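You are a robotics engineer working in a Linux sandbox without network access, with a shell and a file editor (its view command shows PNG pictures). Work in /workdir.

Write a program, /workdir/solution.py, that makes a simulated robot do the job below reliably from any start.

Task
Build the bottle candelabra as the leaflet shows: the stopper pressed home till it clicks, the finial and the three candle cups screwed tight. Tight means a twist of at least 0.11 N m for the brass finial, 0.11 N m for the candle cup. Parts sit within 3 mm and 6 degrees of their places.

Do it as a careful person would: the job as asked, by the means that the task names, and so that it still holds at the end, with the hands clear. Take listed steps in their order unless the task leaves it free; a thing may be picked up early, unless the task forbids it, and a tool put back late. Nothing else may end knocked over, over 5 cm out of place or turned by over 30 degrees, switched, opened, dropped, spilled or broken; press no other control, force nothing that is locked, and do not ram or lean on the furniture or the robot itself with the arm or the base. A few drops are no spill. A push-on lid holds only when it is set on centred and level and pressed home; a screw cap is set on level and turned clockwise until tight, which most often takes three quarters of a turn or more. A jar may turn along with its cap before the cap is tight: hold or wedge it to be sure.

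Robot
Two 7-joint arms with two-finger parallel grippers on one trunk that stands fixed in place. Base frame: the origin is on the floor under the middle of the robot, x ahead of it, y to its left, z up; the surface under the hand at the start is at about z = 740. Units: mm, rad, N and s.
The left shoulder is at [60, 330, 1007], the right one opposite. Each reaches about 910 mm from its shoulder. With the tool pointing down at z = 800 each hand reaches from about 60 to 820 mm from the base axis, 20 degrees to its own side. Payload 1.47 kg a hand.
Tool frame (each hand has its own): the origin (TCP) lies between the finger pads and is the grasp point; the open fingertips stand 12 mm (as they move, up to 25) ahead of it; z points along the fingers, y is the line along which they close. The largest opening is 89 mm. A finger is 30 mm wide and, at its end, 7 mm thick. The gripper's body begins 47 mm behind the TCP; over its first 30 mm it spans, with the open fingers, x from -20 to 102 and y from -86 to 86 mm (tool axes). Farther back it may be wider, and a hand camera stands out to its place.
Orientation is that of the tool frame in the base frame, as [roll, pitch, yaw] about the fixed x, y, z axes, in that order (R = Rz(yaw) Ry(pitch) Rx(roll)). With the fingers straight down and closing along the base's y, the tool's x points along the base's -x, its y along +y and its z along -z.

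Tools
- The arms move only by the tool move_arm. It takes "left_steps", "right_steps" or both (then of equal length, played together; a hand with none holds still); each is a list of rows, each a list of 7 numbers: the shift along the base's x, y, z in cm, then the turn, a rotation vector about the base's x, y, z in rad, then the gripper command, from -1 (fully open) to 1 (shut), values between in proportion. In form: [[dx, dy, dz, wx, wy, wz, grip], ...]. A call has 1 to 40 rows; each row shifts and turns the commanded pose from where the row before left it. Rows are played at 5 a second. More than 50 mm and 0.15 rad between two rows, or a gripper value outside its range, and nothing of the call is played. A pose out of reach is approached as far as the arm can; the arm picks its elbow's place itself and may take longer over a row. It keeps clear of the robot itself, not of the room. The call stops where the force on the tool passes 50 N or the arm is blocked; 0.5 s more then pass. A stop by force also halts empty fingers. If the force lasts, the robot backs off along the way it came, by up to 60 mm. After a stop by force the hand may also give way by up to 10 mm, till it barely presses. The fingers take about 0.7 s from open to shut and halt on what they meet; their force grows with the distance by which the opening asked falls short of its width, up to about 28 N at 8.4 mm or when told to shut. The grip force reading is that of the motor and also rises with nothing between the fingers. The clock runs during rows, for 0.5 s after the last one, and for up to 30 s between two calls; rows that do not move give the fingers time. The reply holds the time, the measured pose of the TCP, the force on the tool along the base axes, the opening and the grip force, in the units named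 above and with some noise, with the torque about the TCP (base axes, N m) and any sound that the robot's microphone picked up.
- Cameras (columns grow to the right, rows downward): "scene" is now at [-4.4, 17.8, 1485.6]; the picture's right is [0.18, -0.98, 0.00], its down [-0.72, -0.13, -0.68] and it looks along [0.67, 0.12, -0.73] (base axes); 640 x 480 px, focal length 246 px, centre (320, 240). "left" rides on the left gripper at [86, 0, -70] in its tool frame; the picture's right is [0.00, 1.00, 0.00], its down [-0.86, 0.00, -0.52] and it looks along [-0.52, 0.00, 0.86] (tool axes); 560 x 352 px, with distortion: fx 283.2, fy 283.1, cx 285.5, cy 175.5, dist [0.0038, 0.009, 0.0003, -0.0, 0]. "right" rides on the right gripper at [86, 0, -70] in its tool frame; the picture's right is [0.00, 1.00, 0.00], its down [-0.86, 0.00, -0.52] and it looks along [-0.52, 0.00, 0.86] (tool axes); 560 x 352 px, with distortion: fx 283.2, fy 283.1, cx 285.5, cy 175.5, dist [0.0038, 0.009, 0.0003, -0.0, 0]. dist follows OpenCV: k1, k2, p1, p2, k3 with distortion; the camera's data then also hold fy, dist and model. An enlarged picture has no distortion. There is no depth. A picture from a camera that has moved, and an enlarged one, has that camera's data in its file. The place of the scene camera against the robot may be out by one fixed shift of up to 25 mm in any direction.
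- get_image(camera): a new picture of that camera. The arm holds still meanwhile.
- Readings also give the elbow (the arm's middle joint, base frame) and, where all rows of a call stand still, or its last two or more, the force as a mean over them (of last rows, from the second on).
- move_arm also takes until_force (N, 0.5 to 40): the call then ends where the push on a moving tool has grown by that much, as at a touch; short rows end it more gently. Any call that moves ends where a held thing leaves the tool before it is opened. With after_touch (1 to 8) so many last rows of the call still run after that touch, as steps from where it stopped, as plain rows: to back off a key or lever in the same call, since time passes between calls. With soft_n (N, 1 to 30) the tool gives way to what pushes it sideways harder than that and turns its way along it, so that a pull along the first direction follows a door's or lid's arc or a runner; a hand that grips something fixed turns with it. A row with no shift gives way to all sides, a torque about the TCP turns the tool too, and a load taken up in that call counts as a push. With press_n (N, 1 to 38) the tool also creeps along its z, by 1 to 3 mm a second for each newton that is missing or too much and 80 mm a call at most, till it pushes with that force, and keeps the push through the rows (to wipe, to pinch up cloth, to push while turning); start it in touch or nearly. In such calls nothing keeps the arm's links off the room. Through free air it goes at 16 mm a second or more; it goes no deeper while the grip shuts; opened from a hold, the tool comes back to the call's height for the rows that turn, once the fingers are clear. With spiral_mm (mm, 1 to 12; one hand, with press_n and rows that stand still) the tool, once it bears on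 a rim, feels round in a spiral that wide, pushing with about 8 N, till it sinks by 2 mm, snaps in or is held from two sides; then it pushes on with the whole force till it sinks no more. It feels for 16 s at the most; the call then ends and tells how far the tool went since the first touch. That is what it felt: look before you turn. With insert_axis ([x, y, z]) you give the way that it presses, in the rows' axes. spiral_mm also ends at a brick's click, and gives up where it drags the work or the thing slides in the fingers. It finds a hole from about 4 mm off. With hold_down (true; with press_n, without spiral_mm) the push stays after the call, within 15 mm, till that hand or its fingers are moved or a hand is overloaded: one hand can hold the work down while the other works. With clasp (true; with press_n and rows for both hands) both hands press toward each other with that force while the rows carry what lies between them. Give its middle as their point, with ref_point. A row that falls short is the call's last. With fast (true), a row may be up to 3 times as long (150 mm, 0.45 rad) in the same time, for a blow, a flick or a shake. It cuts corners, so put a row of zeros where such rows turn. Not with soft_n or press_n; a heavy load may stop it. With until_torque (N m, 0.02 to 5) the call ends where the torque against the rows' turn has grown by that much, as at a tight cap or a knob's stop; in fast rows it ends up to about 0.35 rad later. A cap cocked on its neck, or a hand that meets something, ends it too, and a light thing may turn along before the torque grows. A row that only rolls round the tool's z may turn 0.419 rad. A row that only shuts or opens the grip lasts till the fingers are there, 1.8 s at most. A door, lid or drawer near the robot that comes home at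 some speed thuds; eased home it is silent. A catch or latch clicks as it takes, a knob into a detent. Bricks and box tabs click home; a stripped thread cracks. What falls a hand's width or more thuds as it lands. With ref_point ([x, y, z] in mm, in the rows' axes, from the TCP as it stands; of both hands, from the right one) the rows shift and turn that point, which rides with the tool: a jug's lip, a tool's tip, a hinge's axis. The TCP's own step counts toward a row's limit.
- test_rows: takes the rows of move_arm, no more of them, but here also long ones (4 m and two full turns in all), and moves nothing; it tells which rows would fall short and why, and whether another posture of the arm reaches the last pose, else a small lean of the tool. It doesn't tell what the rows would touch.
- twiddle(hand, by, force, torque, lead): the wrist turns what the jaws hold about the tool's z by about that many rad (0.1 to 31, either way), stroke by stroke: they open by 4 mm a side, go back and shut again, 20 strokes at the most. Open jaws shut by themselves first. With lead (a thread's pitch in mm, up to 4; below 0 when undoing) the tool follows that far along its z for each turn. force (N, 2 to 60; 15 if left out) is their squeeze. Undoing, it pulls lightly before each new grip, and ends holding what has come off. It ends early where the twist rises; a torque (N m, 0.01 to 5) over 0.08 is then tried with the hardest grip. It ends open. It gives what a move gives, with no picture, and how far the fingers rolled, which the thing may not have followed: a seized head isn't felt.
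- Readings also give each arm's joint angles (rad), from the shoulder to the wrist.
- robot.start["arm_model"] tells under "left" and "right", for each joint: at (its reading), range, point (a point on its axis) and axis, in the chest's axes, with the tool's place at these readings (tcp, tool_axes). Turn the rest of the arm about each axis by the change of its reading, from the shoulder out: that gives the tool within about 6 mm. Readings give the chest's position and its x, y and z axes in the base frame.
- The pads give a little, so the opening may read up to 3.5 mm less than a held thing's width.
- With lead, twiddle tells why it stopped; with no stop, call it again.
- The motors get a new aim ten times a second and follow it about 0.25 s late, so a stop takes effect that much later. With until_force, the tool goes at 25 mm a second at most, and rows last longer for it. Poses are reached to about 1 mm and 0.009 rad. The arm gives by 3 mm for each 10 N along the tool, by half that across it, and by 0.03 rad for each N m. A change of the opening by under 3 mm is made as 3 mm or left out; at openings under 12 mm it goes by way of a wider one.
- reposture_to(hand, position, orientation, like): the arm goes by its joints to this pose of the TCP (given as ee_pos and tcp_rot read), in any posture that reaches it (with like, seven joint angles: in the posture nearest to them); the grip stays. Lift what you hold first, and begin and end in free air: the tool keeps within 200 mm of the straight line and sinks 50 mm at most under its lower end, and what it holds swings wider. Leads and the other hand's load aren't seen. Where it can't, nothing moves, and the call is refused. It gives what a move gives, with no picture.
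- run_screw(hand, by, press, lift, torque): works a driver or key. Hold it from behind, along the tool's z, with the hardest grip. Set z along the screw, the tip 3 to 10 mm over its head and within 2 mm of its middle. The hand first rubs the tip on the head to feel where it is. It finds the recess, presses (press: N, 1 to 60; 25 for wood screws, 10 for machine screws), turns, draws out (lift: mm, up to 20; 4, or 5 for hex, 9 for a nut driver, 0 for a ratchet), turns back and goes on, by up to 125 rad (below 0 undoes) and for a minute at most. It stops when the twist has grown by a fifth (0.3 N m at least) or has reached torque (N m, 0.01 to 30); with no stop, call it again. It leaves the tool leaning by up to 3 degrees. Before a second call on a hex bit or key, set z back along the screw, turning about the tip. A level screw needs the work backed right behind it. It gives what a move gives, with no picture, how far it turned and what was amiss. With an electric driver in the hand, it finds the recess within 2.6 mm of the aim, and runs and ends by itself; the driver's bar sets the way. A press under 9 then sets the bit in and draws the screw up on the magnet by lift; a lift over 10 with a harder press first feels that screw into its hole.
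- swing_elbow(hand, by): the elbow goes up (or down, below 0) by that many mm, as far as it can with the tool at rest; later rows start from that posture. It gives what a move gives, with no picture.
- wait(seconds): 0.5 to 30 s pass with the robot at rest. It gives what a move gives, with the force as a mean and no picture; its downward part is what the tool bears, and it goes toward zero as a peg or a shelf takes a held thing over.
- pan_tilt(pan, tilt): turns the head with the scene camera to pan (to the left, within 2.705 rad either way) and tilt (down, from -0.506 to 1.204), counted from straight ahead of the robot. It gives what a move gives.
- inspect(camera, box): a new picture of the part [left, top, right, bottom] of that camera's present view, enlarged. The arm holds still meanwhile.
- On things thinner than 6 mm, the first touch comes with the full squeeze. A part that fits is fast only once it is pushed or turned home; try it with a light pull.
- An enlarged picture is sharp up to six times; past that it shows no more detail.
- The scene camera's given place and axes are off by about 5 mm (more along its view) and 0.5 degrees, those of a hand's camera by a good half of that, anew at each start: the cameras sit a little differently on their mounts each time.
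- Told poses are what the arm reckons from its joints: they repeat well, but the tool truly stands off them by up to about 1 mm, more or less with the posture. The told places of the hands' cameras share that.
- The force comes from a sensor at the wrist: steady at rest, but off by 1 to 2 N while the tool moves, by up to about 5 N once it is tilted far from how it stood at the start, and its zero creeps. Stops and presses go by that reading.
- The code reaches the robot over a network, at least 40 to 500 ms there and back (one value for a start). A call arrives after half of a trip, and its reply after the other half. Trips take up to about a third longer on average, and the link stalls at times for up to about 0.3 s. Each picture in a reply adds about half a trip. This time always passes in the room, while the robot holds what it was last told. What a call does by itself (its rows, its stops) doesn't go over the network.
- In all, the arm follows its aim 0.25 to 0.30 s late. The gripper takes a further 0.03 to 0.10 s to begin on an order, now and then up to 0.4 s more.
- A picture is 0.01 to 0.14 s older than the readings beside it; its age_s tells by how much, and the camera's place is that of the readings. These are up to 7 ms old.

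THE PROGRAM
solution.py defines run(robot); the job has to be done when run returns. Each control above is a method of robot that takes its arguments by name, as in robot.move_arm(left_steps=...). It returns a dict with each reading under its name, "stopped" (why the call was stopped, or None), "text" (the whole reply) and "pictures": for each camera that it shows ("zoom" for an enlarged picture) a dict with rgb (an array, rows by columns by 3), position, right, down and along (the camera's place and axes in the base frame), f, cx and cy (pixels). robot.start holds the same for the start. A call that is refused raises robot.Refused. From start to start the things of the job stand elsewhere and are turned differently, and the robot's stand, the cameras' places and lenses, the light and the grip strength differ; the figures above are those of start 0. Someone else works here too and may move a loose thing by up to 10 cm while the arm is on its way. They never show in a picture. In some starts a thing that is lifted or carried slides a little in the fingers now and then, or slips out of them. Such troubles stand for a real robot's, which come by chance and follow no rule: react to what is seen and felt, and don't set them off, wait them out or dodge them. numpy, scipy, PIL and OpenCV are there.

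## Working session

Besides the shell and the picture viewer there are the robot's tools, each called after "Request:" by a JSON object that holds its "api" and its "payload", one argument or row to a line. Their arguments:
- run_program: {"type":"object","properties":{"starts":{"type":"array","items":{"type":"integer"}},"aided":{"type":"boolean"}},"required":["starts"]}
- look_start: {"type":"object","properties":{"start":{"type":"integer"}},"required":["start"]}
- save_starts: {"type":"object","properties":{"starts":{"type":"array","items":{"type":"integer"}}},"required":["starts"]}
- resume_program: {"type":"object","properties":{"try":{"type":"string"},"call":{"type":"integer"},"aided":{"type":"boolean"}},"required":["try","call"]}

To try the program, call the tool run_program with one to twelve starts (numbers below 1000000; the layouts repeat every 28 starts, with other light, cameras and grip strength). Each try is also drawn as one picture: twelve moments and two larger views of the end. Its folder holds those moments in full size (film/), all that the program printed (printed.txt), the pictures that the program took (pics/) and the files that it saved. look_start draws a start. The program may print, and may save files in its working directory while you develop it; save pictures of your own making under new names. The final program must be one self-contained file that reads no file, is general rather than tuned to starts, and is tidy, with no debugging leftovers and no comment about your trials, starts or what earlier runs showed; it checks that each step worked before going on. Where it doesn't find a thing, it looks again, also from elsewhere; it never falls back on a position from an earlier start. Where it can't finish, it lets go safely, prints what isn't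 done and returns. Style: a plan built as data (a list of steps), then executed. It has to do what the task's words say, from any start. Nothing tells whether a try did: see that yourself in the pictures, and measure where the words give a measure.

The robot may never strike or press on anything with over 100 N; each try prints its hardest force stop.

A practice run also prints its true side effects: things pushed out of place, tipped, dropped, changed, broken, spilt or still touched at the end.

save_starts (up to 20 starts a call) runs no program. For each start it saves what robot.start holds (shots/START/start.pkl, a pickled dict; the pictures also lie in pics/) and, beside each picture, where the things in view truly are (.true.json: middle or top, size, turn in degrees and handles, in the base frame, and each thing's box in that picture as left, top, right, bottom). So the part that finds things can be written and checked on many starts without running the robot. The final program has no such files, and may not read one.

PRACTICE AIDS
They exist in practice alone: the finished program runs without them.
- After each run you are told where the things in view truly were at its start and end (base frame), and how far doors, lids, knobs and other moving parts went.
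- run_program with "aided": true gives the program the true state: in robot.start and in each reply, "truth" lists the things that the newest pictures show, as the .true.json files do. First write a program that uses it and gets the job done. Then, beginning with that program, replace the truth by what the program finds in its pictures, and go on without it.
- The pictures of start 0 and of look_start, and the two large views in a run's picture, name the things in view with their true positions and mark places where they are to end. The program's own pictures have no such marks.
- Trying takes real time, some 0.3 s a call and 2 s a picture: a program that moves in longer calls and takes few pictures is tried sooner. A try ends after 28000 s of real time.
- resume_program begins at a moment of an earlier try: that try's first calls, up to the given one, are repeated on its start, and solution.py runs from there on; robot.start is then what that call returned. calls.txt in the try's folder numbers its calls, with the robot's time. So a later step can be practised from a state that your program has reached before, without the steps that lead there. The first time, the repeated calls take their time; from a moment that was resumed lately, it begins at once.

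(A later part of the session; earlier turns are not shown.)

```bash
cd /workdir; cat > dev/cond.py <<'EOF'
import sys,re
f=sys.argv[1]; t0=float(sys.argv[2]); t1=float(sys.argv[3])
t=0; out=[]
for l in open(f):
    l=l.rstrip()
    m=re.match(r'\[([\d.]+)\]',l)
    if m: t=float(m.group(1))
    if not t0<=t<=t1: continue
    l=re.sub(r'\s+',' ',l).replace('[ ','[').replace(' ]',']')
    if l.startswith(' H'):
        m=re.match(r' H .*? (\[.*?\]) d (\[.*?\]) yaw (\S+) tilt (\S+)',l); out[-1]+=f' |d{m.group(2)} y{m.group(3)} t{m.group(4)}'; continue
    l=re.sub(r' gf=\S+','',l); l=l.replace('stopped in row','STOP').replace('.0,',',').replace('.0]',']').replace("'",'')
    if len(sys.argv)>4: l=re.sub(r' T=\[.*?\]','',l)
    out.append(l[:420 if 'STATE' in l else 190])
print('\n'.join(out))
EOF
python dev/cond.py runs/020_start3/printed.txt 55 330 s | grep -v "grip l.*w=29\|back l\| by l.*w=29" | cut -c1-260 | head -150
```

```text
[55] to l p=[709.3 211.6 917.3] e=[-0.7 1.6 0.3] az=-59.8 t=-0.2 F=[0. 0.2 -0.1] w=60.0
[56.2] to l p=[709.5 211.5 904.8] e=[-0.5 1.5 -0.2] az=-59.8 t=-0.1 F=[-0.2 0. 0.2] w=60.0
[57.4] grip l p=[709.4 211.6 904.7] e=[-0.6 1.6 -0.3] az=-59.8 t=-0.2 F=[-0.2 0. 0.3] w=27.0 |d[0.6 -1.6 -80.7] y0.0 t0
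[58.9] by l p=[710.2 211.6 930.1] e=[0.2 1.6 0.1] az=-59.8 t=-0.1 F=[0.1 -0.1 -1.7] w=27.0 |d[0.8 -1.6 -81.1] y0.0 t0
[59.8] by l p=[709.4 211.4 954.6] e=[-0.6 1.4 -0.4] az=-59.8 t=-0.1 F=[-0.1 0.2 -1.4] w=27.0 |d[0.6 -1.4 -80.6] y0.0 t0
[61.3] to l p=[684.1 73.1 954.4] e=[-0.4 1.6 -0.6] az=-59.9 t=0.1 F=[-0.3 0.2 -2.] w=27.0 |d[0.9 -2.1 -80.4] y0.0 t0
[62.1] to l p=[683.7 72.8 949.4] e=[-0.8 1.3 -0.4] az=-59.9 t=0.1 F=[-0.1 0.1 -1.8] w=27.0 |d[1.3 -1.8 -80.4] y0.0 t0
 off [-0.5 1.5 155.8] -> [-1.3 1.8 155.4] tilt 0
[63.1] to l p=[684.1 72.7 945.7] e=[-0.4 1.2 -0.1] az=-60.0 t=0.2 F=[0. 0. -1.5] w=27.0 |d[0.9 -1.7 -80.7] y0.0 t0
[65.3] to l p=[684.4 73.3 915.1] e=[-0.1 1.8 0.3] az=-60.0 t=0.2 F=[-0.2 -0.3 -1.1] w=27.0 |d[0.6 -2.3 -81.1] y0.0 t0
[66.5] grip l p=[684.4 73.3 915.1] e=[-0.1 1.8 0.3] az=-60.0 t=0.2 F=[-0.1 0. 0.1] w=59.7
[67.7] by l p=[684.4 73.9 964.7] e=[-0.1 2.4 -0.1] az=-59.9 t=0.1 F=[0.1 0.1 -0.4] w=59.7
 STATE bottle [(bottle, [685, 71, 834], 0), (bracket, [663, 315, 775], 0), (pan, [575, -65, 754], 0), (candle, [725, -80, 784], 0), (pan, [575, -143, 754], 0), (candle, [725, -145, 784], 0), (pan, [575, -221, 754], 0), (candle, [725, -210, 784], 0), (stopper, 
[69.3] to l p=[574.2 206. 964.5] e=[-0.8 1. -0.3] az=-60.0 t=0.3 F=[-0.2 -0.2 0.3] w=54.3
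[70.5] to l p=[574.4 206.2 858.9] e=[-0.6 1.2 -0.1] az=-60.0 t=0.1 F=[0. -0.5 0.1] w=54.3
 look stopper_pre0 ([575, 205, 779], 0, 0)
[71.9] to l p=[574. 207.4 811.] e=[-1. 2.4 0.] az=-59.9 t=0.1 F=[0. 0.1 0.2] w=54.3
[73.1] to l p=[574.4 206.6 798.7] e=[-0.6 1.6 -0.3] az=-59.9 t=0.1 F=[-0.1 0. 0.2] w=54.3
[79] to l p=[684.5 74.7 993.9] e=[0.1 2.1 -0.1] az=-59.8 t=0.2 F=[-0.1 0.1 0.1] w=29.6 |d[0.5 -1.7 -19.9] y0.0 t0
[79.9] to l p=[684.5 74.1 970.9] e=[0.1 1.5 -0.8] az=-59.9 t=0.1 F=[-0.1 -0.1 -0.6] w=29.6 |d[0.5 -1.1 -19.9] y0.0 t0
 off [-0.6 1.6 47.7] -> [-0.5 1.1 47.9] tilt 0
[81.3] to l p=[684.4 74. 960.8] e=[0. 1.4 0.1] az=-59.9 t=0.2 F=[0.1 0.3 -0.2] w=29.6 |d[0.6 -2. -19.8] y0.0 t0
[83.7] to l p=[684.4 73.6 936.1] e=[0. 1. 1.4] az=-60.0 t=0.3 F=[-0.6 -0.8 2.9] w=29.6 |d[0.6 -1.6 -20.1] y0.0 t0
[91.3] to l p=[684.8 74. 935.1] e=[0.1 1.4 -0.3] az=-59.9 t=0.3 F=[0. -0.9 0.8] w=29.6 |d[1.2 -2. -20.1] y0.0 t1
[92.3] grip l p=[684.7 74.3 934.9] e=[0. 1.7 -0.5] az=-59.9 t=0.1 F=[-0.1 0. 0.1] w=55.1
[93.5] by l p=[684.1 74.3 984.1] e=[-0.6 1.7 -1.3] az=-59.9 t=0.1 F=[-0.1 0.1 0.] w=55.1
 STATE stopper [(bottle, [685, 71, 834], 0), (bracket, [663, 315, 775], 0), (pan, [575, -65, 754], 0), (candle, [725, -80, 784], 0), (pan, [575, -143, 754], 0), (candle, [725, -145, 784], 0), (pan, [575, -221, 754], 0), (candle, [725, -210, 784], 0), (stopper,
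[95.9] to l p=[601.1 250.8 990.5] e=[1.1 0.8 0.5] az=-59.9 t=0.1 F=[-0.2 0.1 0.3] w=55.1
[97.7] to l p=[629.9 343.7 989.9] e=[0.9 1. -0.1] az=-59.9 t=0.1 F=[-0.1 0.1 0.2] w=40.3
[99.3] to l p=[629.6 344.1 838.4] e=[0.6 1.4 -0.6] az=-59.9 t=0.1 F=[-0.2 -0.1 0.3] w=40.3
 look bracket_pre0 ([663, 315, 775], -90, 0)
[100.5] to l p=[630.2 344.3 790.8] e=[1.2 1.6 -0.2] az=-59.9 t=0.1 F=[0. 0. 0.2] w=40.3
[102.5] to l p=[629.7 344.3 778.5] e=[0.7 1.6 -0.5] az=-59.9 t=0.1 F=[-0.1 0.1 0.3] w=40.3
[103.7] grip l p=[628.8 344.4 778.2] e=[-0.2 1.7 -0.8] az=-59.9 t=0.1 F=[-0.3 0.2 0.2] w=6.8 |d[35.2 -29.4 -3.2] y-90.0 t0
[105.1] by l p=[629.1 344.7 803.3] e=[0.1 2. -0.7] az=-59.9 t=0.1 F=[-0.1 0.2 -1.1] w=6.8 |d[34.9 -29.7 -3.3] y-90.0 t0
[106.7] by l p=[628.3 344.3 983.2] e=[-0.7 1.6 -0.8] az=-60.0 t=0.0 F=[-0.4 -0.2 -1.2] w=6.8 |d[34.7 -29.3 -3.2] y-90.0 t0
[108.7] to l p=[669.9 103.1 983.3] e=[0.2 2.8 -0.7] az=-59.8 t=0.0 F=[0. 0.7 -1.1] w=6.8 |d[35.1 -29.1 -3.3] y-90.0 t0
[109.5] to l p=[669.5 102.2 977.] e=[-0.2 1.9 -0.5] az=-59.9 t=0.1 F=[-0.3 0. -1.1] w=6.8 |d[35.5 -29.2 -3.] y-90.0 t0
 off [-15.3 29.3 22.5] -> [-17.5 29.2 23.] tilt 0
[110.6] to l p=[668. 103. 969.7] e=[0.5 2.8 -0.3] az=-59.9 t=0.1 F=[-0.2 0.2 -1.1] w=6.8 |d[35. -29. -3.7] y-90.0 t0
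[113] to l p=[667.7 102. 942.6] e=[0.2 1.8 -0.4] az=-60.0 t=0.2 F=[0.2 -0.4 -0.5] w=6.8 |d[35.3 -29. -3.6] y-90.0 t0
[114.2] grip l p=[667.7 102. 942.6] e=[0.2 1.8 -0.4] az=-59.9 t=0.2 F=[0. 0.1 0.1] w=39.9
[115.4] by l p=[667.3 102.2 987.3] e=[-0.2 2. -0.7] az=-60.0 t=0.1 F=[-0.2 0. 0.] w=39.9
 STATE bracket [(bottle, [685, 71, 834], 0), (bracket, [703, 71, 939], 0), (pan, [575, -65, 754], 0), (candle, [725, -80, 784], 0), (pan, [575, -143, 754], 0), (candle, [725, -145, 784], 0), (pan, [575, -221, 754], 0), (candle, [725, -210, 784], 0), (stopper, 
[116.6] to l p=[559.9 152. 988.8] e=[-0.1 2. -1.2] az=-60.0 t=0.4 F=[-0.1 0. 0.2] w=39.9
[117.9] to l p=[569.9 137. 989.] e=[-0.1 2. -1.] az=-59.9 t=0.3 F=[-0.2 0.1 0.2] w=50.2
[119.5] to l p=[570.1 136.8 835.] e=[0.1 1.8 -0.5] az=-59.9 t=-0.0 F=[-0.2 -0.1 0.2] w=50.2
 look finial_pre0 ([570, 135, 765], 0, 0)
[120.7] to l p=[570.3 137.2 786.6] e=[0.3 2.2 -0.9] az=-59.9 t=-0.0 F=[-0.1 0.1 0.2] w=50.2
[121.9] to l p=[570.1 136.9 775.2] e=[0.1 1.9 -0.3] az=-59.9 t=-0.0 F=[-0.1 0. 0.2] w=50.2
[123.1] grip l p=[570. 136.9 775.1] e=[0. 1.9 -0.4] az=-59.9 t=0.0 F=[-0.1 0.2 0.2] w=22.0 |d[1. -0.9 -10.1] y0.0 t0
[124.6] by l p=[569.8 136.8 799.8] e=[-0.2 1.8 -0.7] az=-59.9 t=0.0 F=[-0.1 0.1 -0.6] w=22.0 |d[1.2 -1.8 -9.8] y0.0 t0
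[126.2] by l p=[570. 136.4 990.] e=[0. 1.4 -0.5] az=-59.9 t=-0.0 F=[0.2 0.2 -0.8] w=22.0 |d[1. -1.4 -10.] y0.0 t0
[127.7] to l p=[685.1 74.7 989.9] e=[0. 1.8 -0.6] az=-59.9 t=-0.0 F=[0. -0.2 -0.4] w=22.0 |d[0.9 -1.7 -9.9] y0.0 t0
[128.5] to l p=[685.3 75.6 982.3] e=[0.2 2.7 -0.9] az=-59.9 t=-0.0 F=[-0.1 0.1 -0.2] w=22.0 |d[0.7 -1.6 -10.3] y1.0 t0
 off [0.1 1.9 26.2] -> [-0.7 1.6 26.3] tilt 0
[129.5] to l p=[685.3 75.2 973.] e=[0.2 2.3 -0.2] az=-59.9 t=0.1 F=[-0.2 0.2 -0.2] w=22.0 |d[0.7 -1.2 -10.] y1.0 t0
[130.9] to l p=[685. 74.1 968.7] e=[-0.1 1.2 1.] az=-60.0 t=0.2 F=[-0.7 -1. 2.8] w=22.0 |d[1. -1.1 -9.7] y0.0 t1
[132.7] stroke l p=[686.9 70.7 968.4] e=[0.3 0.7 1.] az=-180.0 t=-0.2 F=[-0.6 -0.4 2.9] w=21.7
[135.2] to r p=[481.1 0.2 1000.4] e=[1.1 0.2 0.4] az=9.9 t=60.0 F=[-0.3 0.2 0.6] w=88.9
[136.8] to r p=[560.6 69.8 861.1] e=[0.6 -0.2 1.1] az=0.1 t=69.9 F=[0.3 0.7 0.3] w=88.9
[139] to r p=[682.8 70.5 826.7] e=[0.6 -0.5 0.7] az=0.1 t=69.9 F=[0. 0.2 0.8] w=88.9
[140.7] grip r p=[682.5 70.7 826.9] e=[0.3 -0.3 0.9] az=0.3 t=69.9 F=[-2.3 -0.4 0.9] w=57.8
[142.2] grip l p=[686.9 71.1 968.4] e=[0.3 1.1 1.] az=-180.1 t=-0.2 F=[-0.3 0.1 0.1] w=30.0
[146.2] by l p=[685. 71. 965.6] e=[0.1 1.9 -0.9] az=120.2 t=0.2 F=[-0.3 0. 0.1] w=30.0
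[147.2] grip l p=[685.1 71.2 965.6] e=[0.2 2.1 -0.9] az=120.2 t=0.2 F=[0.2 0.5 0.2] w=22.0
[152.2] stroke l p=[686.3 71.2 964.8] e=[-0.3 1.2 -1.7] az=-180.0 t=0.3 F=[-3. -1. 0.] w=22.0
[153.2] grip l p=[686.4 72.4 966.] e=[-0.2 2.4 -0.5] az=-180.0 t=-0.2 F=[0. 0.1 0.1] w=30.0
[157.3] by l p=[685.3 70.8 964.1] e=[0.4 1.7 -1.6] az=120.2 t=0.2 F=[-0.1 0.1 0.1] w=30.0
[158.3] grip l p=[685.5 71. 964.1] e=[0.6 1.9 -1.6] az=120.2 t=0.2 F=[0.7 0.5 0.1] w=21.3
[162.9] stroke l p=[686.7 71.2 963.6] e=[0.1 1.2 -2.1] az=-179.9 t=0.2 F=[-1.3 -1.9 -0.1] w=21.3
[163.9] grip l p=[686.8 72.4 965.3] e=[0.2 2.4 -0.4] az=-179.8 t=-0.0 F=[0. 0.2 0.] w=30.4
[168.2] by l p=[685.3 70.5 963.7] e=[0.4 1.4 -1.1] az=120.3 t=0.0 F=[-0.1 0.1 0.1] w=30.4
[169.2] grip l p=[685.4 70.7 963.7] e=[0.5 1.6 -1.1] az=120.3 t=0.0 F=[0.6 0.7 0.1] w=21.7
[173.9] stroke l p=[686.2 71.4 962.7] e=[-0.4 1.4 -2.1] az=-179.7 t=0.2 F=[-1.4 -0.8 0.] w=21.7
[174.9] grip l p=[687.4 71.4 964.1] e=[0.8 1.4 -0.7] az=-179.6 t=0.2 F=[-0.2 0.1 0.1] w=30.0
[178.9] by l p=[685.5 70.8 962.5] e=[0.6 1.7 -1.5] az=120.2 t=0.2 F=[-0.2 0.1 0.1] w=30.0
[179.9] grip l p=[685.5 71. 962.5] e=[0.6 1.9 -1.5] az=120.2 t=0.2 F=[0.1 0.5 0.2] w=22.0
[181.8] stroke l p=[683.8 71.3 962.5] e=[0. 0. 0.] az=37.8 t=0.2 F=[0.1 0.1 0.8] w=22.0 STOP 7 (left hand): the torque grew by the amount asked; the commanded
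[182.9] tight l p=[684.1 71.5 962.5] e=[0.3 0.1 0.] az=34.1 t=0.1 F=[0.3 -0.2 0.1] w=22.0
[183.9] tight l p=[684.2 71.5 962.5] e=[0.3 0. 0.] az=30.2 t=0.2 F=[-0.1 -0.4 0.] w=22.0
[184.9] tight l p=[684.3 71.5 962.4] e=[0.4 -0. -0.1] az=26.0 t=0.1 F=[0. -0.3 0.1] w=22.0
[185.9] tight l p=[684.3 71.4 962.4] e=[0.4 -0.2 -0.1] az=22.2 t=0.1 F=[0. 0.1 0.] w=22.0
[186.9] tight l p=[684.3 71.4 962.4] e=[0.3 -0.3 -0.1] az=18.0 t=0.2 F=[0.1 0.1 0.1] w=22.0
[187.9] tight l p=[684.3 71.4 962.4] e=[0.3 -0.4 -0.1] az=13.9 t=0.2 F=[0.2 0. 0.2] w=22.0
[188.9] tight l p=[684.5 71.1 962.2] e=[0.4 -0.7 -0.3] az=10.3 t=0.2 F=[-0.2 0.1 0.1] w=22.0
[189.9] tight l p=[684.5 71.1 962.2] e=[0.4 -0.8 -0.3] az=6.0 t=0.2 F=[-0.1 0. 0.1] w=22.0
[190.9] tight l p=[684.5 71.1 962.2] e=[0.3 -0.8 -0.3] az=2.3 t=0.2 F=[0. 0.1 0.1] w=22.0
[191.9] tight l p=[684.5 71.1 962.1] e=[0.2 -0.9 -0.4] az=-2.0 t=0.2 F=[0. 0.2 0.1] w=22.0
[193.1] grip l p=[684.1 71.1 962.3] e=[-0.2 -0.9 -0.2] az=-2.0 t=0.2 F=[-0.1 0. 0.] w=39.9
[194.1] by l p=[684.3 70.9 1002.1] e=[0. -1.1 -0.4] az=-2.0 t=0.3 F=[-0.1 -0.1 0.] w=39.9
[195.3] grip r p=[682.4 70.7 826.8] e=[0.2 -0.3 0.8] az=0.1 t=70.1 F=[-0.1 0.3 0.5] w=88.9
[197.5] to r p=[560. 69.9 861.] e=[0. -0.1 1.] az=0.2 t=70.2 F=[0.1 0.5 0.6] w=88.9
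[199.4] to r p=[480.3 -50.3 1000.5] e=[0.3 -0.3 0.5] az=20.2 t=42.4 F=[-0.4 0. 0.3] w=88.9
[202.5] to l p=[500.2 329.1 1019.8] e=[0.2 -0.9 -0.2] az=-59.8 t=0.0 F=[-0.1 0.1 0.1] w=39.9
 STATE finial [(bottle, [686, 70, 834], 0), (bracket, [703, 66, 939], 0), (pan, [575, -65, 754], 0), (candle, [725, -80, 784], 0), (pan, [575, -143, 754], 0), (candle, [725, -145, 784], 0), (pan, [575, -221, 754], 0), (candle, [725, -210, 784], 0), (stopper, [
[203.7] to r p=[571. -67. 1000.7] e=[0.4 0.6 0.7] az=30.0 t=42.1 F=[-0.1 -0.1 0.8] w=69.5
[205.3] to r p=[571.2 -68. 828.8] e=[0.6 -0.4 1.3] az=30.1 t=42.2 F=[0.2 -0.3 0.6] w=69.5
 look pan0_pre0 ([575, -65, 754], 0, 0)
[206.3] to r p=[571.7 -67.8 791.] e=[1.1 -0.2 1.5] az=30.1 t=42.2 F=[-0.1 0.7 0.] w=69.5
[207.5] to r p=[570.8 -67.1 778.3] e=[0.2 0.5 0.8] az=30.1 t=42.1 F=[-0.1 0. 0.3] w=69.5
[209.3] grip r p=[570.7 -68.2 778.7] e=[0.1 -0.6 1.2] az=30.0 t=42.2 F=[-0.1 0. 0.3] w=47.1 |d[4.3 2.2 -24.7] y0.0 t0
[210.7] by r p=[570.9 -68.1 803.5] e=[0.3 -0.5 1.] az=30.0 t=42.1 F=[-0.1 0. 0.] w=47.1 |d[4.1 2.1 -24.5] y0.0 t0
[212.5] to r p=[570.6 -68.1 1031.] e=[0. -0.5 1.] az=30.1 t=42.2 F=[0.4 0. 0.3] w=47.1 |d[4.4 2.1 -24.] y0.0 t0
[216.3] to l p=[644.5 244.4 1049.1] e=[-0.6 -0.9 -0.7] az=-60.1 t=90.0 F=[0.4 1.1 2.1] w=39.9
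[217.9] to r p=[721.6 34.3 1003.6] e=[0.5 0. 1.3] az=30.1 t=42.3 F=[0.2 -0.1 0.1] w=47.1 |d[4.4 2.7 -23.6] y0.0 t0
[219.1] to r p=[751.2 51.8 1002.6] e=[-0.2 0. 0.3] az=30.1 t=42.2 F=[-0.1 -0.3 0.] w=47.1 |d[4.8 2.2 -24.6] y0.0 t0
[219.9] to r p=[751.3 51.5 997.2] e=[-0.1 -0.3 1.9] az=30.2 t=42.3 F=[-0.1 0.1 0.5] w=47.1 |d[4.7 2.5 -25.2] y0.0 t0
 off [-4.2 -2.1 29.3] -> [-4.7 -2.5 30.2] tilt 0
[220.9] to r p=[751.2 51.7 992.3] e=[-0.2 -0.1 1.] az=30.2 t=42.2 F=[0.1 -0.1 -0.1] w=47.1 |d[4.8 2.3 -24.3] y0.0 t0
[223] to r p=[751.5 51.5 979.9] e=[0.1 -0.3 0.6] az=30.2 t=42.2 F=[-0.3 -0.1 0.2] w=47.1 |d[4.5 2.5 -23.9] y0.0 t0
[224] grip r p=[751.5 51.5 979.8] e=[0.1 -0.3 0.5] az=30.2 t=42.2 F=[-0.2 -0.1 0.2] w=62.3
[225.4] by r p=[751.7 51.7 1030.8] e=[0.3 -0.1 1.5] az=30.2 t=42.2 F=[0.2 0.4 0.1] w=62.3
[227.5] to r p=[599.8 -99.7 1041.2] e=[-0.2 0.3 1.2] az=30.1 t=42.2 F=[0.2 0.1 0.1] w=62.3
[228.5] to r p=[570.3 -144.9 1041.6] e=[-0.3 0.7 1.6] az=30.2 t=42.3 F=[-0.3 0.2 -0.1] w=70.3
[230.8] to r p=[571. -145.6 828.6] e=[0.4 -0. 1.1] az=30.2 t=42.2 F=[0.3 -0.2 -0.2] w=70.3
 look pan1_pre0 ([575, -143, 754], 0, 0)
[231.9] to r p=[571.6 -145.1 791.2] e=[1. 0.5 1.7] az=30.3 t=42.3 F=[0.3 0.3 0.2] w=70.3
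[233.1] to r p=[571.4 -145.2 779.] e=[0.8 0.4 1.5] az=30.2 t=42.2 F=[-0.1 -0.3 0.2] w=70.3
[234.9] grip r p=[571.3 -146.2 778.9] e=[0.7 -0.6 1.4] az=30.2 t=42.2 F=[-0.2 -0.1 0.1] w=47.1 |d[3.7 2.2 -23.9] y0.0 t0
[236.3] by r p=[570.9 -145.7 803.9] e=[0.3 -0.1 1.4] az=30.1 t=42.2 F=[0.4 0.1 0.2] w=47.1 |d[4.1 2.7 -24.9] y0.0 t0
[238.3] to r p=[570.9 -145.8 1031.2] e=[0.3 -0.2 1.2] az=30.2 t=42.2 F=[-0.3 0.1 -0.1] w=47.1 |d[4.1 2.8 -24.2] y0.0 t0
[239.7] to l p=[553.2 329.4 1048.9] e=[-0.7 -0.9 -0.9] az=-59.9 t=90.0 F=[0.5 0.8 2.1] w=39.9
[242.5] to r p=[631. 118.3 1004.3] e=[0.5 -0.9 1.3] az=30.2 t=42.2 F=[0. 0.1 -0.2] w=47.1 |d[4. 2.7 -24.3] y0.0 t0
[243.7] to r p=[661.8 135.7 1003.6] e=[1. -1. 0.6] az=30.2 t=42.2 F=[0.1 0.4 -0.4] w=47.1 |d[4.2 2.3 -24.6] y0.0 t0
[245.3] to r p=[661.8 136.2 996.3] e=[1. -0.5 0.3] az=30.2 t=42.2 F=[0.2 0.1 0.] w=47.1 |d[4.2 1.8 -24.3] y0.0 t0
 off [-3.6 -2.2 30.] -> [-4.2 -1.8 30.3] tilt 0
[246.3] to r p=[661.9 136. 992.7] e=[1.1 -0.7 0.7] az=30.2 t=42.3 F=[0. 0.4 -0.3] w=47.1 |d[4.1 3. -24.7] y0.0 t0
[248.3] to r p=[661.2 136.5 981.6] e=[0.4 -0.2 1.6] az=30.3 t=42.3 F=[-0.4 1.1 1.5] w=47.1 |d[3.8 2.5 -24.6] y0.0 t0
[249.3] grip r p=[661.6 136.4 980.6] e=[0.8 -0.3 0.6] az=30.3 t=42.3 F=[-0.1 0.2 0.] w=62.3
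[250.5] by r p=[661.8 136.1 1031.] e=[1. -0.6 1.] az=30.1 t=42.3 F=[-0.1 0.2 -0.3] w=62.3
[252.8] to r p=[599.9 -99.9 1040.8] e=[-0.1 0.1 0.8] az=30.2 t=42.3 F=[-0.2 0.1 -0.1] w=62.3
[254.3] to r p=[571. -224. 1040.6] e=[0.4 -0.4 0.6] az=30.0 t=42.3 F=[0.1 0.4 -0.2] w=70.3
[256.3] to r p=[571.5 -223.5 827.9] e=[0.9 0.1 0.4] az=30.1 t=42.3 F=[0. -0.1 -0.2] w=70.3
 look pan2_pre0 ([575, -221, 754], 0, 0)
[257.3] to r p=[572. -223.1 790.7] e=[1.4 0.5 1.2] az=30.2 t=42.3 F=[0. 0.3 0.] w=70.3
[258.5] to r p=[571.1 -223.7 778.5] e=[0.5 -0.1 1.] az=30.1 t=42.3 F=[-0.1 0. 0.2] w=70.3
[260.3] grip r p=[570.9 -223.7 778.3] e=[0.3 -0.1 0.8] az=30.1 t=42.2 F=[-0.2 0. 0.3] w=47.1 |d[4.1 2.7 -24.3] y0.0 t0
[261.7] by r p=[570.8 -224.6 802.9] e=[0.2 -1. 0.4] az=30.1 t=42.2 F=[-0.4 -0.1 -0.2] w=47.1 |d[4.2 2.6 -23.9] y0.0 t0
[263.6] to r p=[570.6 -224.5 1030.9] e=[0. -0.9 0.9] az=30.1 t=42.3 F=[0.1 -0.1 -0.1] w=47.1 |d[4.4 2.5 -23.9] y0.0 t0
[265] to l p=[525.8 208.1 1049.3] e=[-0. -0.7 -0.5] az=-60.0 t=90.0 F=[0.3 0.9 2.2] w=39.9
[267.6] to r p=[602.9 -4.1 1003.6] e=[0.8 -1.3 1.1] az=30.2 t=42.3 F=[-0.1 -0.2 -0.3] w=47.1 |d[4.1 3.1 -23.6] y0.0 t0
[269.4] to r p=[632.6 14.2 1002.7] e=[0.1 -0.5 0.2] az=30.1 t=42.3 F=[0. -0.2 -0.2] w=47.1 |d[4.4 2.8 -23.7] y0.0 t0
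[270.2] to r p=[632.5 14.5 996.2] e=[0. -0.2 0.7] az=30.1 t=42.3 F=[0. 0.1 -0.1] w=47.1 |d[4.5 2.5 -24.2] y0.0 t0
 off [-3.9 -2.7 29.5] -> [-4.5 -2.5 29.2] tilt 0
[271.2] to r p=[632.9 14.4 991.6] e=[0.4 -0.3 0.1] az=30.1 t=42.3 F=[0.2 -0.3 0.] w=47.1 |d[4.1 2.6 -23.6] y0.0 t0
[273.2] to r p=[633. 14.4 980.3] e=[0.5 -0.3 0.8] az=30.2 t=42.3 F=[-0.2 -0.2 -0.1] w=47.1 |d[4. 2.6 -24.3] y0.0 t0
[274.2] grip r p=[633. 14.4 980.3] e=[0.5 -0.3 0.8] az=30.2 t=42.3 F=[-0.4 -0.1 0.1] w=62.3
[275.4] by r p=[632.9 14.6 1030.] e=[0.4 -0.1 0.5] az=30.2 t=42.2 F=[0.1 -0.1 -0.3] w=62.3
[276.9] to r p=[600.2 -99.9 1040.7] e=[0.2 0.1 0.7] az=30.3 t=42.4 F=[-0.1 0.6 0.] w=62.3
```

```bash
cd /workdir; python dev/cond.py runs/020_start3/printed.txt 84 91 | cut -c1-200;  python dev/cond.py runs/020_start3/printed.txt 152 193 | grep "stroke\|tight" | cut -c1-130; python dev/cond.py runs/020_start3/printed.txt 276 530  | grep -v "back r\|twist\|grip r" | cut -c1-200 | awk 'NR<34 || NR%3==0'; grep twist runs/020_start3/printed.txt | awk '{printf "%s ",$3}'
```

```text
[84.7] by l p=[684.5 73.7 936.1] e=[0.1 1.1 4.4] az=-60.0 t=0.4 F=[-0.9 -1.1 5.5] T=[-0.1, 0.04, 0] w=29.6 |d[0.5 -1.7 -20.1] y0.0 t0
[85.7] by l p=[684.3 73.2 935.9] e=[-0.1 0.6 7.2] az=-60.1 t=0.5 F=[-1.2 -1.4 8.9] T=[-0.09, 0.05, 0] w=29.6 |d[0.7 -1.2 -19.9] y0.0 t1
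[86.7] by l p=[684.7 73.1 935.8] e=[0.3 0.5 10.1] az=-60.1 t=0.5 F=[-2.9 -0.6 12.9] T=[-0.06, 0.13, 0] w=29.6 |d[1.3 -2.1 -19.8] y0.0 t0
[87.7] by l p=[684.8 73. 935.7] e=[0.4 0.4 13.] az=-60.1 t=0.6 F=[-3.4 -0.2 16.8] T=[-0.05, 0.14, 0.01] w=29.6 |d[1.2 -2. -19.7] y0.0 t0
[88.7] by l p=[684.6 72.8 935.5] e=[0.2 0.2 15.8] az=-60.1 t=0.8 F=[-3.7 0. 19.8] T=[-0.07, 0.13, 0] w=29.6 |d[1.4 -1.8 -19.5] y0.0 t1
[89.7] by l p=[684.7 72.6 934.4] e=[0.3 0. 17.7] az=-60.2 t=1.0 F=[-3.6 -1. 22.2] T=[-0.11, 0.13, 0] w=29.6 [heard: snap] |d[1.3 -1.6 -19.4] y0.0 t0
[152.2] stroke l p=[686.3 71.2 964.8] e=[-0.3 1.2 -1.7] az=-180.0 t=0.3 F=[-3. -1. 0.] T=[-0.17, -0.03, 0.01] w=22.0
[162.9] stroke l p=[686.7 71.2 963.6] e=[0.1 1.2 -2.1] az=-179.9 t=0.2 F=[-1.3 -1.9 -0.1] T=[-0.17, -0.01, -0.01] w=21.3
[173.9] stroke l p=[686.2 71.4 962.7] e=[-0.4 1.4 -2.1] az=-179.7 t=0.2 F=[-1.4 -0.8 0.] T=[-0.06, -0.07, 0] w=21.7
[181.8] stroke l p=[683.8 71.3 962.5] e=[0. 0. 0.] az=37.8 t=0.2 F=[0.1 0.1 0.8] T=[-0.04, -0.01, -0.03] w=22.0 STOP 7 (left hand)
[182.9] tight l p=[684.1 71.5 962.5] e=[0.3 0.1 0.] az=34.1 t=0.1 F=[0.3 -0.2 0.1] T=[-0.01, -0.02, 0.02] w=22.0
[183.9] tight l p=[684.2 71.5 962.5] e=[0.3 0. 0.] az=30.2 t=0.2 F=[-0.1 -0.4 0.] T=[-0.08, -0.04, 0.03] w=22.0
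[184.9] tight l p=[684.3 71.5 962.4] e=[0.4 -0. -0.1] az=26.0 t=0.1 F=[0. -0.3 0.1] T=[0, -0.04, 0.04] w=22.0
[185.9] tight l p=[684.3 71.4 962.4] e=[0.4 -0.2 -0.1] az=22.2 t=0.1 F=[0. 0.1 0.] T=[0.01, -0.01, 0.04] w=22.0
[186.9] tight l p=[684.3 71.4 962.4] e=[0.3 -0.3 -0.1] az=18.0 t=0.2 F=[0.1 0.1 0.1] T=[-0.01, -0.02, 0.04] w=22.0
[187.9] tight l p=[684.3 71.4 962.4] e=[0.3 -0.4 -0.1] az=13.9 t=0.2 F=[0.2 0. 0.2] T=[0, 0, 0.05] w=22.0
[188.9] tight l p=[684.5 71.1 962.2] e=[0.4 -0.7 -0.3] az=10.3 t=0.2 F=[-0.2 0.1 0.1] T=[-0.01, -0.05, 0.06] w=22.0
[189.9] tight l p=[684.5 71.1 962.2] e=[0.4 -0.8 -0.3] az=6.0 t=0.2 F=[-0.1 0. 0.1] T=[-0.01, -0.04, 0.05] w=22.0
[190.9] tight l p=[684.5 71.1 962.2] e=[0.3 -0.8 -0.3] az=2.3 t=0.2 F=[0. 0.1 0.1] T=[0.01, -0.02, 0.05] w=22.0
[191.9] tight l p=[684.5 71.1 962.1] e=[0.2 -0.9 -0.4] az=-2.0 t=0.2 F=[0. 0.2 0.1] T=[-0.01, -0.02, 0.07] w=22.0
[276.9] to r p=[600.2 -99.9 1040.7] e=[0.2 0.1 0.7] az=30.3 t=42.4 F=[-0.1 0.6 0.] T=[-0.08, -0.02, 0] w=62.3
 STATE pans [(bottle, [686, 70, 834], 0), (bracket, [703, 66, 939], 0), (pan, [756, 55, 955], 0), (candle, [725, -80, 784], 0), (pan, [663, 138, 955], 0), (candle, [725, -145, 784], 0), (pan, [637, 17
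[278.1] to l p=[520.6 289.2 999.8] e=[0.6 -0.8 -0.2] az=-60.0 t=70.2 F=[1. 0.5 1.9] T=[0.21, 0.12, -0.12] w=88.9
[279.9] to l p=[623.3 177.8 860.3] e=[-0.2 -0.5 0.3] az=-60.1 t=70.2 F=[0.6 0.7 1.4] T=[0.16, 0.08, -0.09] w=88.9
[282] to l p=[684.5 71.9 825.] e=[-0.1 -0.5 -1.] az=-60.0 t=70.1 F=[0.5 0.6 1.4] T=[0.15, 0.07, -0.09] w=88.9
[283.8] grip l p=[684.2 72.3 826.] e=[-0.4 -0.1 -0.] az=-59.9 t=70.1 F=[0.5 0.4 1.5] T=[0.17, 0.07, -0.06] w=57.8
[284.8] to r p=[642. -78.3 1040.8] e=[0.4 -0.2 0.8] az=30.1 t=42.2 F=[0.2 0.7 0.1] T=[-0.08, -0.01, 0] w=50.5
[287.2] to r p=[642.9 -78.6 842.9] e=[1.3 -0.5 1.6] az=30.2 t=42.3 F=[0.1 -0.1 0.] T=[-0.01, 0.01, 0.07] w=50.5
 look cup0_pre0 ([647, -75, 765], 0, 0)
[288.4] to r p=[642.9 -78.2 804.9] e=[1.3 -0.1 1.6] az=30.2 t=42.3 F=[-0.1 -0.2 0.] T=[0.01, -0.03, 0.07] w=50.5
[290.4] to r p=[642.6 -78.2 791.9] e=[1. -0.1 0.6] az=30.2 t=42.3 F=[0.2 0.2 -0.2] T=[-0.02, 0.01, 0.06] w=50.5
[293] by r p=[641.9 -78.7 816.6] e=[0.3 -0.6 0.3] az=30.1 t=42.2 F=[-0.1 -0.1 -0.7] T=[0.01, -0.02, 0.06] w=25.8 |d[5.1 2.7 -26.6] y0.0 t0
[294.8] to r p=[641.9 -78.6 1030.6] e=[0.3 -0.5 0.6] az=30.1 t=42.2 F=[0. -0.1 -0.7] T=[0, -0.03, 0.06] w=25.8 |d[5.1 2.6 -26.6] y0.0 t0
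[296] to r p=[717.6 12.3 1011.7] e=[1.2 -0.9 0.8] az=30.1 t=42.3 F=[0.6 -0.5 -0.4] T=[0.03, 0.06, 0.13] w=25.8 |d[5.4 2.7 -26.7] y0.0 t0
[297] to r p=[743.1 28.2 1011.8] e=[0.7 0. 0.9] az=30.1 t=42.3 F=[0. -0.1 -0.4] T=[0.01, -0.01, 0.07] w=25.8 |d[4.9 2.8 -26.8] y0.0 t0
[297.8] to r p=[742.7 28.2 1009.7] e=[0.3 0. 0.8] az=30.1 t=42.3 F=[-0.1 -0.1 -0.5] T=[0, -0.02, 0.06] w=25.8 |d[5.3 2.8 -26.7] y0.0 t0
 off [-4.4 -3.2 42.9] -> [-5.3 -2.8 42.7] tilt 0
[298.8] to r p=[742.8 28.3 1004.8] e=[0.4 0.1 -0.1] az=30.1 t=42.3 F=[0. 0. -0.3] T=[-0.02, 0.02, 0.07] w=25.8 |d[5.2 2.7 -26.8] y0.0 t0
[300.5] r p=[745.8 26.3 1005.8] e=[0.3 0.2 0.9] az=70.1 t=42.1 F=[0. -0.1 -0.6] T=[0.02, 0.02, 0.08] w=25.8 |d[2.2 5.7 -26.8] y40.0 t0
[302.1] to r p=[746. 26.9 998.7] e=[0.5 0.8 0.8] az=70.1 t=42.2 F=[-0.2 0.6 -0.7] T=[0, 0.04, 0.08] w=25.8 |d[2. 5.1 -26.7] y40.0 t0
[302.9] by r p=[745.6 26.3 998.3] e=[0.1 0.2 1.4] az=70.0 t=42.3 F=[-0.2 0.6 0.9] T=[0.06, 0.12, 0.07] w=25.8 |d[2.4 5.7 -26.3] y40.0 t0
[303.7] by r p=[745.6 26.1 998.1] e=[0.1 -0. 2.2] az=69.9 t=42.4 F=[0. 0.4 2.8] T=[0.12, 0.18, 0.07] w=25.8 |d[2.4 4.9 -27.1] y40.0 t0
[306.3] stroke r p=[742.1 30.9 996.9] e=[0.7 -0.9 1.2] az=-9.7 t=42.1 F=[-0.5 -0.8 2.3] T=[0.11, 0.11, 0.12] w=25.8 |d[5.9 -0.9 -26.9] y-40.0 t1
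[313.9] stroke r p=[742.9 30. 997.8] e=[1.5 -1.8 2.3] az=-9.7 t=42.3 F=[0.9 -1.1 2.7] T=[0.03, 0.07, 0.09] w=25.5 |d[3.1 0. -27.8] y-119.0 t2
[321.3] stroke r p=[743.7 29.5 998.1] e=[2.3 -2.3 2.9] az=-10.1 t=42.4 F=[2.2 -1.9 2.1] T=[0.01, -0.06, 0.1] w=25.1 |d[3.3 -0.5 -30.1] y157.0 t3
[328.5] stroke r p=[744.1 28.5 998.1] e=[2.7 -3.3 3.1] az=-9.8 t=42.4 F=[2.8 -2.8 2.1] T=[0.05, -0.12, 0.15] w=25.8 |d[1.9 -0.5 -30.1] y74.0 t3
[336.3] stroke r p=[744.9 27.3 998.3] e=[3.5 -4.5 3.5] az=-9.9 t=42.4 F=[3.3 -3.4 3.1] T=[-0.08, -0.08, 0.11] w=25.5 |d[0.1 0.7 -31.3] y-4.0 t4
[344.8] stroke r p=[744.8 27.8 998.9] e=[3.4 -4. 4.3] az=-9.9 t=42.5 F=[2.6 -3. 3.] T=[-0.07, -0.09, 0.1] w=25.1 |d[-0.8 0.2 -30.9] y-86.0 t3
[352.6] stroke r p=[744.7 28. 998.4] e=[3.3 -3.8 4.1] az=-9.9 t=42.7 F=[2.5 -3.2 3.7] T=[-0.02, -0.06, 0.12] w=25.5 |d[-0.7 0. -30.4] y-169.0 t2
[361.1] stroke r p=[744.8 27.4 998.8] e=[3.4 -4.4 4.7] az=-9.9 t=42.5 F=[3.3 -3.7 3.8] T=[-0.08, -0.08, 0.11] w=25.8 |d[-0.8 0.6 -31.8] y110.0 t3
[369.2] stroke r p=[744.3 27.3 998.6] e=[2.9 -4.5 4.7] az=-10.2 t=42.4 F=[3.9 -3.5 3.2] T=[-0.11, -0.08, 0.09] w=25.5 |d[-0.3 0.7 -31.6] y30.0 t3
[377.7] stroke r p=[744.4 26.8 998.7] e=[3. -5. 5.] az=-10.1 t=42.6 F=[3.7 -3.3 3.8] T=[-0.06, -0.05, 0.09] w=25.1 |d[-0.4 0.2 -31.7] y-53.0 t3
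[386] stroke r p=[744.3 27.6 999.5] e=[2.9 -4.2 6.] az=-10.1 t=42.7 F=[3.6 -3. 3.2] T=[-0.06, -0.1, 0.09] w=25.8 |d[-0.3 0.4 -32.5] y-134.0 t3
[411.8] stroke r p=[744.3 27. 998.8] e=[2.9 -4.8 6.] az=-10.1 t=42.7 F=[4.1 -3.6 4.] T=[-0.08, -0.14, 0.1] w=25.5 |d[-1.3 1. -32.8] y-19.0 t3
[438.4] stroke r p=[744.4 28.4 999.5] e=[3. -3.4 7.4] az=-9.8 t=42.6 F=[3.2 -3.3 4.] T=[-0.03, -0.05, 0.11] w=25.5 |d[-0.4 0.6 -33.5] y100.0 t2
[452.1] to r p=[742.3 31.6 1064.8] e=[0.9 -0.2 4.8] az=30.2 t=42.3 F=[0.1 -0.7 0.2] T=[0.08, 0.03, 0.13] w=45.2
[457] to r p=[643.1 -149.6 846.9] e=[1.5 -1.5 5.6] az=30.1 t=42.4 F=[-0.5 -0.5 -0.3] T=[0.06, -0.07, 0.05] w=50.5
[459.4] to r p=[642.2 -148.6 795.6] e=[0.6 -0.5 4.3] az=30.1 t=42.3 F=[-0.2 -0.3 -0.1] T=[0.06, -0.02, 0.08] w=50.5
[466.3] to r p=[665.6 122.1 1018.4] e=[0.5 0.3 3.8] az=30.2 t=42.2 F=[-0.2 0. -0.6] T=[0.01, 0, 0.05] w=25.8 |d[5.4 2.9 -30.4] y0.0 t0
 off [-4.8 -3.6 46.6] -> [-5.5 -2.9 46.7] tilt 0
[472.7] to r p=[695. 134.2 1006.] e=[0.5 -0.3 4.4] az=70.1 t=42.2 F=[0.1 0. -0.7] T=[0.03, 0.03, 0.06] w=25.8 |d[2. 5.8 -31.] y41.0 t3
[475.1] by r p=[695.2 134.2 1003.3] e=[0.7 -0.3 4.7] az=70.1 t=42.2 F=[0. -0.1 -0.8] T=[0.05, 0.01, 0.05] w=25.8 |d[1.8 5.8 -30.3] y41.0 t3
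[493.5] stroke r p=[690.8 140.7 1003.7] e=[1. -0. 5.8] az=-9.9 t=42.1 F=[-0.3 0. 0.5] T=[0.03, 0.01, 0.07] w=0.0 |d[63.2 -103.7 -41.7] y48.0 t6
[517.7] stroke r p=[691.8 139.2 1003.1] e=[2. -1.5 5.8] az=-9.7 t=42.4 F=[-0.1 -0.3 -0.2] T=[0.04, -0.05, 0.08] w=0.0 |d[62.2 -102.2 -41.1] y48.0 t6
0.03 -0.02 0.0 0.06 0.01 0.02 0.03 0.01 -0.01 0.03 0.0 0.02 0.0 0.01 0.02 0.09 0.02 0.15 -0.01 -0.01 -0.06 -0.02 0.01 -0.01 0.0 0.05 -0.01 -0.01 -0.02 -0.01 -0.02 0.06 -0.02 -0.02 -0.02 0.0 -0.01 -0.01 0.03 0.01 0.02 -0.01 0.01 0.01 0.02 -0.01 0.02 -0.01 -0.02 0.07 0.0 0.0 0.02 -0.03 -0.03 -0.01 0.0 -0.01 0.01 -0.01 0.01 -0.01 -0.01 -0.01 0.0 -0.05 0.0 0.01 -0.03 -0.05 -0.01 0.02 -0.01 0.0 0.0 0.01 -0.01 -0.01 
```

```bash
cd /workdir; sed -n '1,8p;150,153p' runs/020_start3/calls.txt | cut -c1-330; grep "STATE finial" runs/020_start[234]/printed.txt | sed 's/.*\(.bracket[^)]*)\).*\(.stopper[^)]*)\).*\(.finial[^)]*)\).*/\1 \2 \3/'; python dev/cond.py runs/020_start3/printed.txt 0 55 s | cut -c1-110; for s in 2 4; do python dev/cond.py runs/020_start$s/printed.txt 128 215 | grep "stroke\|tight" | cut -c1-130; done
```

```text
1 5.5 s move_arm
2 10.9 s move_arm
3 12.0 s pan_tilt
4 13.4 s move_arm
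5 13.4 s get_image
6 15.4 s move_arm
7 17.8 s move_arm
8 19.8 s move_arm
150 216.3 s move_arm
151 217.9 s move_arm
152 218.0 s inspect
153 219.1 s move_arm
'bracket', [701.0, 63.0, 939.0], 0) 'stopper', [684.0, 69.0, 915.0], 0) 'finial', [684.0, 69.0, 956.0], 0)
'bracket', [703.0, 66.0, 939.0], 0) 'stopper', [686.0, 70.0, 915.0], 0) 'finial', [686.0, 70.0, 955.0], 0)
'bracket', [702.0, 71.0, 939.0], 0) 'stopper', [684.0, 70.0, 915.0], 0) 'finial', [684.0, 70.0, 957.0], 0)
[5.5] to l p=[420.6 481. 1050.2] e=[0.6 1. 0.2] az=-0.3 t=41.9 F=[1. -0.4 -0.2] w=88.9
[10.9] to r p=[450. -230.5 1050.3] e=[0. -0.5 0.3] az=0.0 t=41.9 F=[-0.2 0.2 0.1] w=88.9
[13.4] to r p=[499.6 -130.4 1031.] e=[-0.4 -0.4 1.] az=0.1 t=41.9 F=[0.1 0. 0.4] w=88.9
[15.4] to r p=[420.3 -330.3 1049.6] e=[0.3 -0.3 -0.4] az=0.2 t=42.0 F=[0. 0. 0.5] w=88.9
[17.8] to l p=[530.7 189.1 1050.2] e=[0.1 0.5 0.2] az=30.1 t=30.2 F=[0.4 0.2 -0.5] w=88.9
[19.8] to l p=[631. 39.6 930.3] e=[0.4 1. 0.1] az=30.1 t=30.2 F=[0.5 -0.2 -0.3] w=88.9
[23] to l p=[653.8 125.4 930.7] e=[0.2 1. 0.5] az=-59.8 t=30.2 F=[0.5 -0.4 0.5] w=88.9
[24.8] to l p=[696.7 51.6 941.4] e=[0.1 1.7 0.6] az=-59.8 t=-0.1 F=[0. -0.1 -0.2] w=88.9
[28] to l p=[665.7 59.7 941.2] e=[0.8 1.3 0.4] az=-150.0 t=0.1 F=[-0.1 0. -0.2] w=88.9
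[33.5] to l p=[704.8 82.1 941.4] e=[-0.3 0.5 0.6] az=30.1 t=0.1 F=[-0.2 -0.1 0.1] w=88.9
[36.7] to l p=[499.1 331.4 1020.] e=[-0.9 1.4 0.] az=-60.0 t=0.4 F=[-0.4 0.2 0.3] w=88.9
[38.7] to r p=[504.9 -126.6 1050.5] e=[1.1 0.3 0.5] az=29.8 t=42.1 F=[0.5 0.1 0.4] w=88.9
[40.5] to r p=[605. 23.4 914.4] e=[1.2 0.3 0.6] az=29.7 t=42.0 F=[0.6 0.2 0.3] w=88.9
[42.5] to r p=[654.4 -18.8 913.8] e=[1.5 -0.7 0.] az=70.0 t=41.9 F=[0.5 0. -0.5] w=88.9
[45.5] to r p=[594.1 86.1 914.9] e=[1.4 -0.2 1.1] az=-9.9 t=42.2 F=[0. 0.1 0.5] w=88.9
[47.6] to r p=[655.2 52.5 939.9] e=[0.4 -0. 1.1] az=30.0 t=20.0 F=[0.4 0.1 0.1] w=88.9
[50.8] to r p=[500.1 -330.4 1020.9] e=[0.1 -0.4 0.9] az=30.0 t=41.9 F=[0.8 -0.3 0.1] w=88.9
[52.9] to l p=[709.3 211.8 1020.7] e=[-0.7 1.8 0.7] az=-59.8 t=-0.3 F=[-0.2 0.1 0.4] w=60.0
[53.9] to l p=[709.5 211.9 955.6] e=[-0.5 1.9 0.6] az=-59.8 t=-0.1 F=[0. 0. 0.6] w=60.0
 look bottle_pre0 ([710, 210, 824], 0, 0)
[55] to l p=[709.3 211.6 917.3] e=[-0.7 1.6 0.3] az=-59.8 t=-0.2 F=[0. 0.2 -0.1] w=60.0
[141.4] stroke l p=[685.4 70.4 967.6] e=[-1. 0.8 1.3] az=-180.0 t=-0.3 F=[0.6 -0.1 4.] T=[0, 0.05, 0.02] w=22.1
[163.8] stroke l p=[684.8 70.2 963.4] e=[-1.6 0.6 -2.] az=-180.0 t=0.0 F=[-0.7 -0.9 -0.3] T=[-0.01, -0.02, 0.02] w=21.6
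[175.3] stroke l p=[684.6 70.2 962.2] e=[-1.8 0.6 -2.4] az=-179.9 t=-0.1 F=[-1.1 -1.3 0.2] T=[-0.04, -0.04, 0.01] w=20.8
[182.6] stroke l p=[683.4 69.6 962.3] e=[0. 0. 0.] az=112.0 t=0.1 F=[0.7 0.4 0.7] T=[0.03, 0.01, -0.02] w=22.1 STOP 2 (left hand):
[183.6] tight l p=[683.5 69.7 962.3] e=[0.1 -0. 0.] az=108.1 t=0.0 F=[0.4 0.1 0.1] T=[-0.01, 0.01, 0.04] w=22.1
[184.8] tight l p=[683.5 69.8 962.3] e=[0.1 -0. 0.] az=104.4 t=0.0 F=[0.2 0. 0.] T=[0, -0.01, 0.03] w=22.1
[185.8] tight l p=[683.6 69.8 962.3] e=[0.2 -0.1 0.] az=100.2 t=0.0 F=[0.3 -0.2 -0.1] T=[0.01, 0, 0.04] w=22.1
[186.8] tight l p=[683.4 69.9 962.2] e=[0. -0.2 -0.1] az=96.3 t=-0.1 F=[0.2 -0.5 0.] T=[-0.01, -0.03, 0.05] w=22.1
[187.8] tight l p=[683.4 70.3 962.2] e=[0. 0.1 -0.1] az=92.4 t=-0.1 F=[0.2 -1.1 -0.1] T=[-0.06, -0.01, 0.05] w=22.1
[188.8] tight l p=[683.5 70.4 962.2] e=[0.1 0.1 -0.1] az=88.3 t=-0.2 F=[0.3 -1.2 -0.1] T=[0, -0.02, 0.06] w=22.1
[189.8] tight l p=[683.5 70.2 962.2] e=[0.1 -0.2 -0.1] az=84.3 t=0.0 F=[0.4 -2.3 -0.1] T=[-0.17, -0.01, 0.04] w=22.1
[190.9] tight l p=[683.7 71. 962.3] e=[0.3 0.5 0.] az=80.1 t=-0.2 F=[-0.4 -2.6 0.2] T=[-0.09, 0.01, 0.07] w=21.6
[191.9] tight l p=[683.7 70.7 962.3] e=[0.2 0.1 0.] az=76.3 t=0.0 F=[0. -2.5 -0.2] T=[-0.14, 0, 0.06] w=21.6
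[192.9] tight l p=[683.7 71. 962.3] e=[0.2 0.3 0.] az=72.5 t=0.0 F=[-0.1 -3.3 -0.1] T=[-0.19, -0.02, 0.07] w=21.6
[131] stroke l p=[686.1 71.2 968.4] e=[-0.5 1.1 0.6] az=-180.2 t=-0.2 F=[-0.5 -0.8 2.2] T=[-0.2, -0.08, 0.02] w=21.6
[150.3] stroke l p=[685.6 71.8 965.5] e=[-1. 1.7 -1.4] az=-180.0 t=-0.1 F=[-0.9 -1.6 0.3] T=[-0.17, -0.08, 0] w=22.0
[160.2] stroke l p=[682.8 71.4 964.8] e=[0. 0. 0.] az=-44.8 t=0.4 F=[-0.7 0. 0.6] T=[-0.05, -0.15, -0.01] w=20.8 STOP 13 (left han
[161.1] tight l p=[683. 71.5 964.8] e=[0.1 -0.1 0.] az=-48.7 t=0.4 F=[-0.3 0.4 0.] T=[-0.07, -0.1, 0.01] w=20.8
[162.1] tight l p=[683. 71.9 964.8] e=[-0. 0.2 0.] az=-52.8 t=0.5 F=[-0.5 -0.3 0.4] T=[-0.06, -0.16, 0.01] w=20.8
[163.1] tight l p=[683.4 71.7 964.8] e=[0.3 -0.1 0.] az=-56.8 t=0.4 F=[-1.6 -0.2 0.7] T=[-0.01, -0.12, 0.01] w=20.8
[164] tight l p=[683.3 72.1 964.9] e=[0. 0.1 0.1] az=-60.8 t=0.5 F=[-1.6 -0.5 0.3] T=[-0.08, -0.17, 0.01] w=20.8
[165.2] tight l p=[683.1 72.2 964.9] e=[-0.3 0.1 0.1] az=-64.6 t=0.5 F=[-0.9 -0.8 0.3] T=[-0.05, -0.13, 0.02] w=20.8
[166.2] tight l p=[683.7 72.5 965.] e=[0.1 0.3 0.2] az=-68.8 t=0.5 F=[-2.1 -1.6 0.4] T=[-0.01, -0.17, 0.02] w=20.8
[167.1] tight l p=[684.1 72.1 964.9] e=[0.4 -0.2 0.1] az=-72.9 t=0.4 F=[-2.8 -1.1 0.3] T=[0.01, -0.12, 0.02] w=20.8
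[168.1] tight l p=[683.8 72.4 964.9] e=[-0.1 0. 0.1] az=-76.7 t=0.5 F=[-1.7 -1.1 0.1] T=[0.01, -0.12, 0] w=20.8
[169.1] tight l p=[684.1 72.2 964.9] e=[0.1 -0.2 0.1] az=-80.8 t=0.5 F=[-2.2 -0.9 0.5] T=[-0.02, -0.13, 0.02] w=20.8
[170] tight l p=[684.6 72.6 964.7] e=[0.4 0.1 -0.1] az=-84.8 t=0.5 F=[-2.4 -2. -0.2] T=[-0.08, -0.16, 0.01] w=20.8
```

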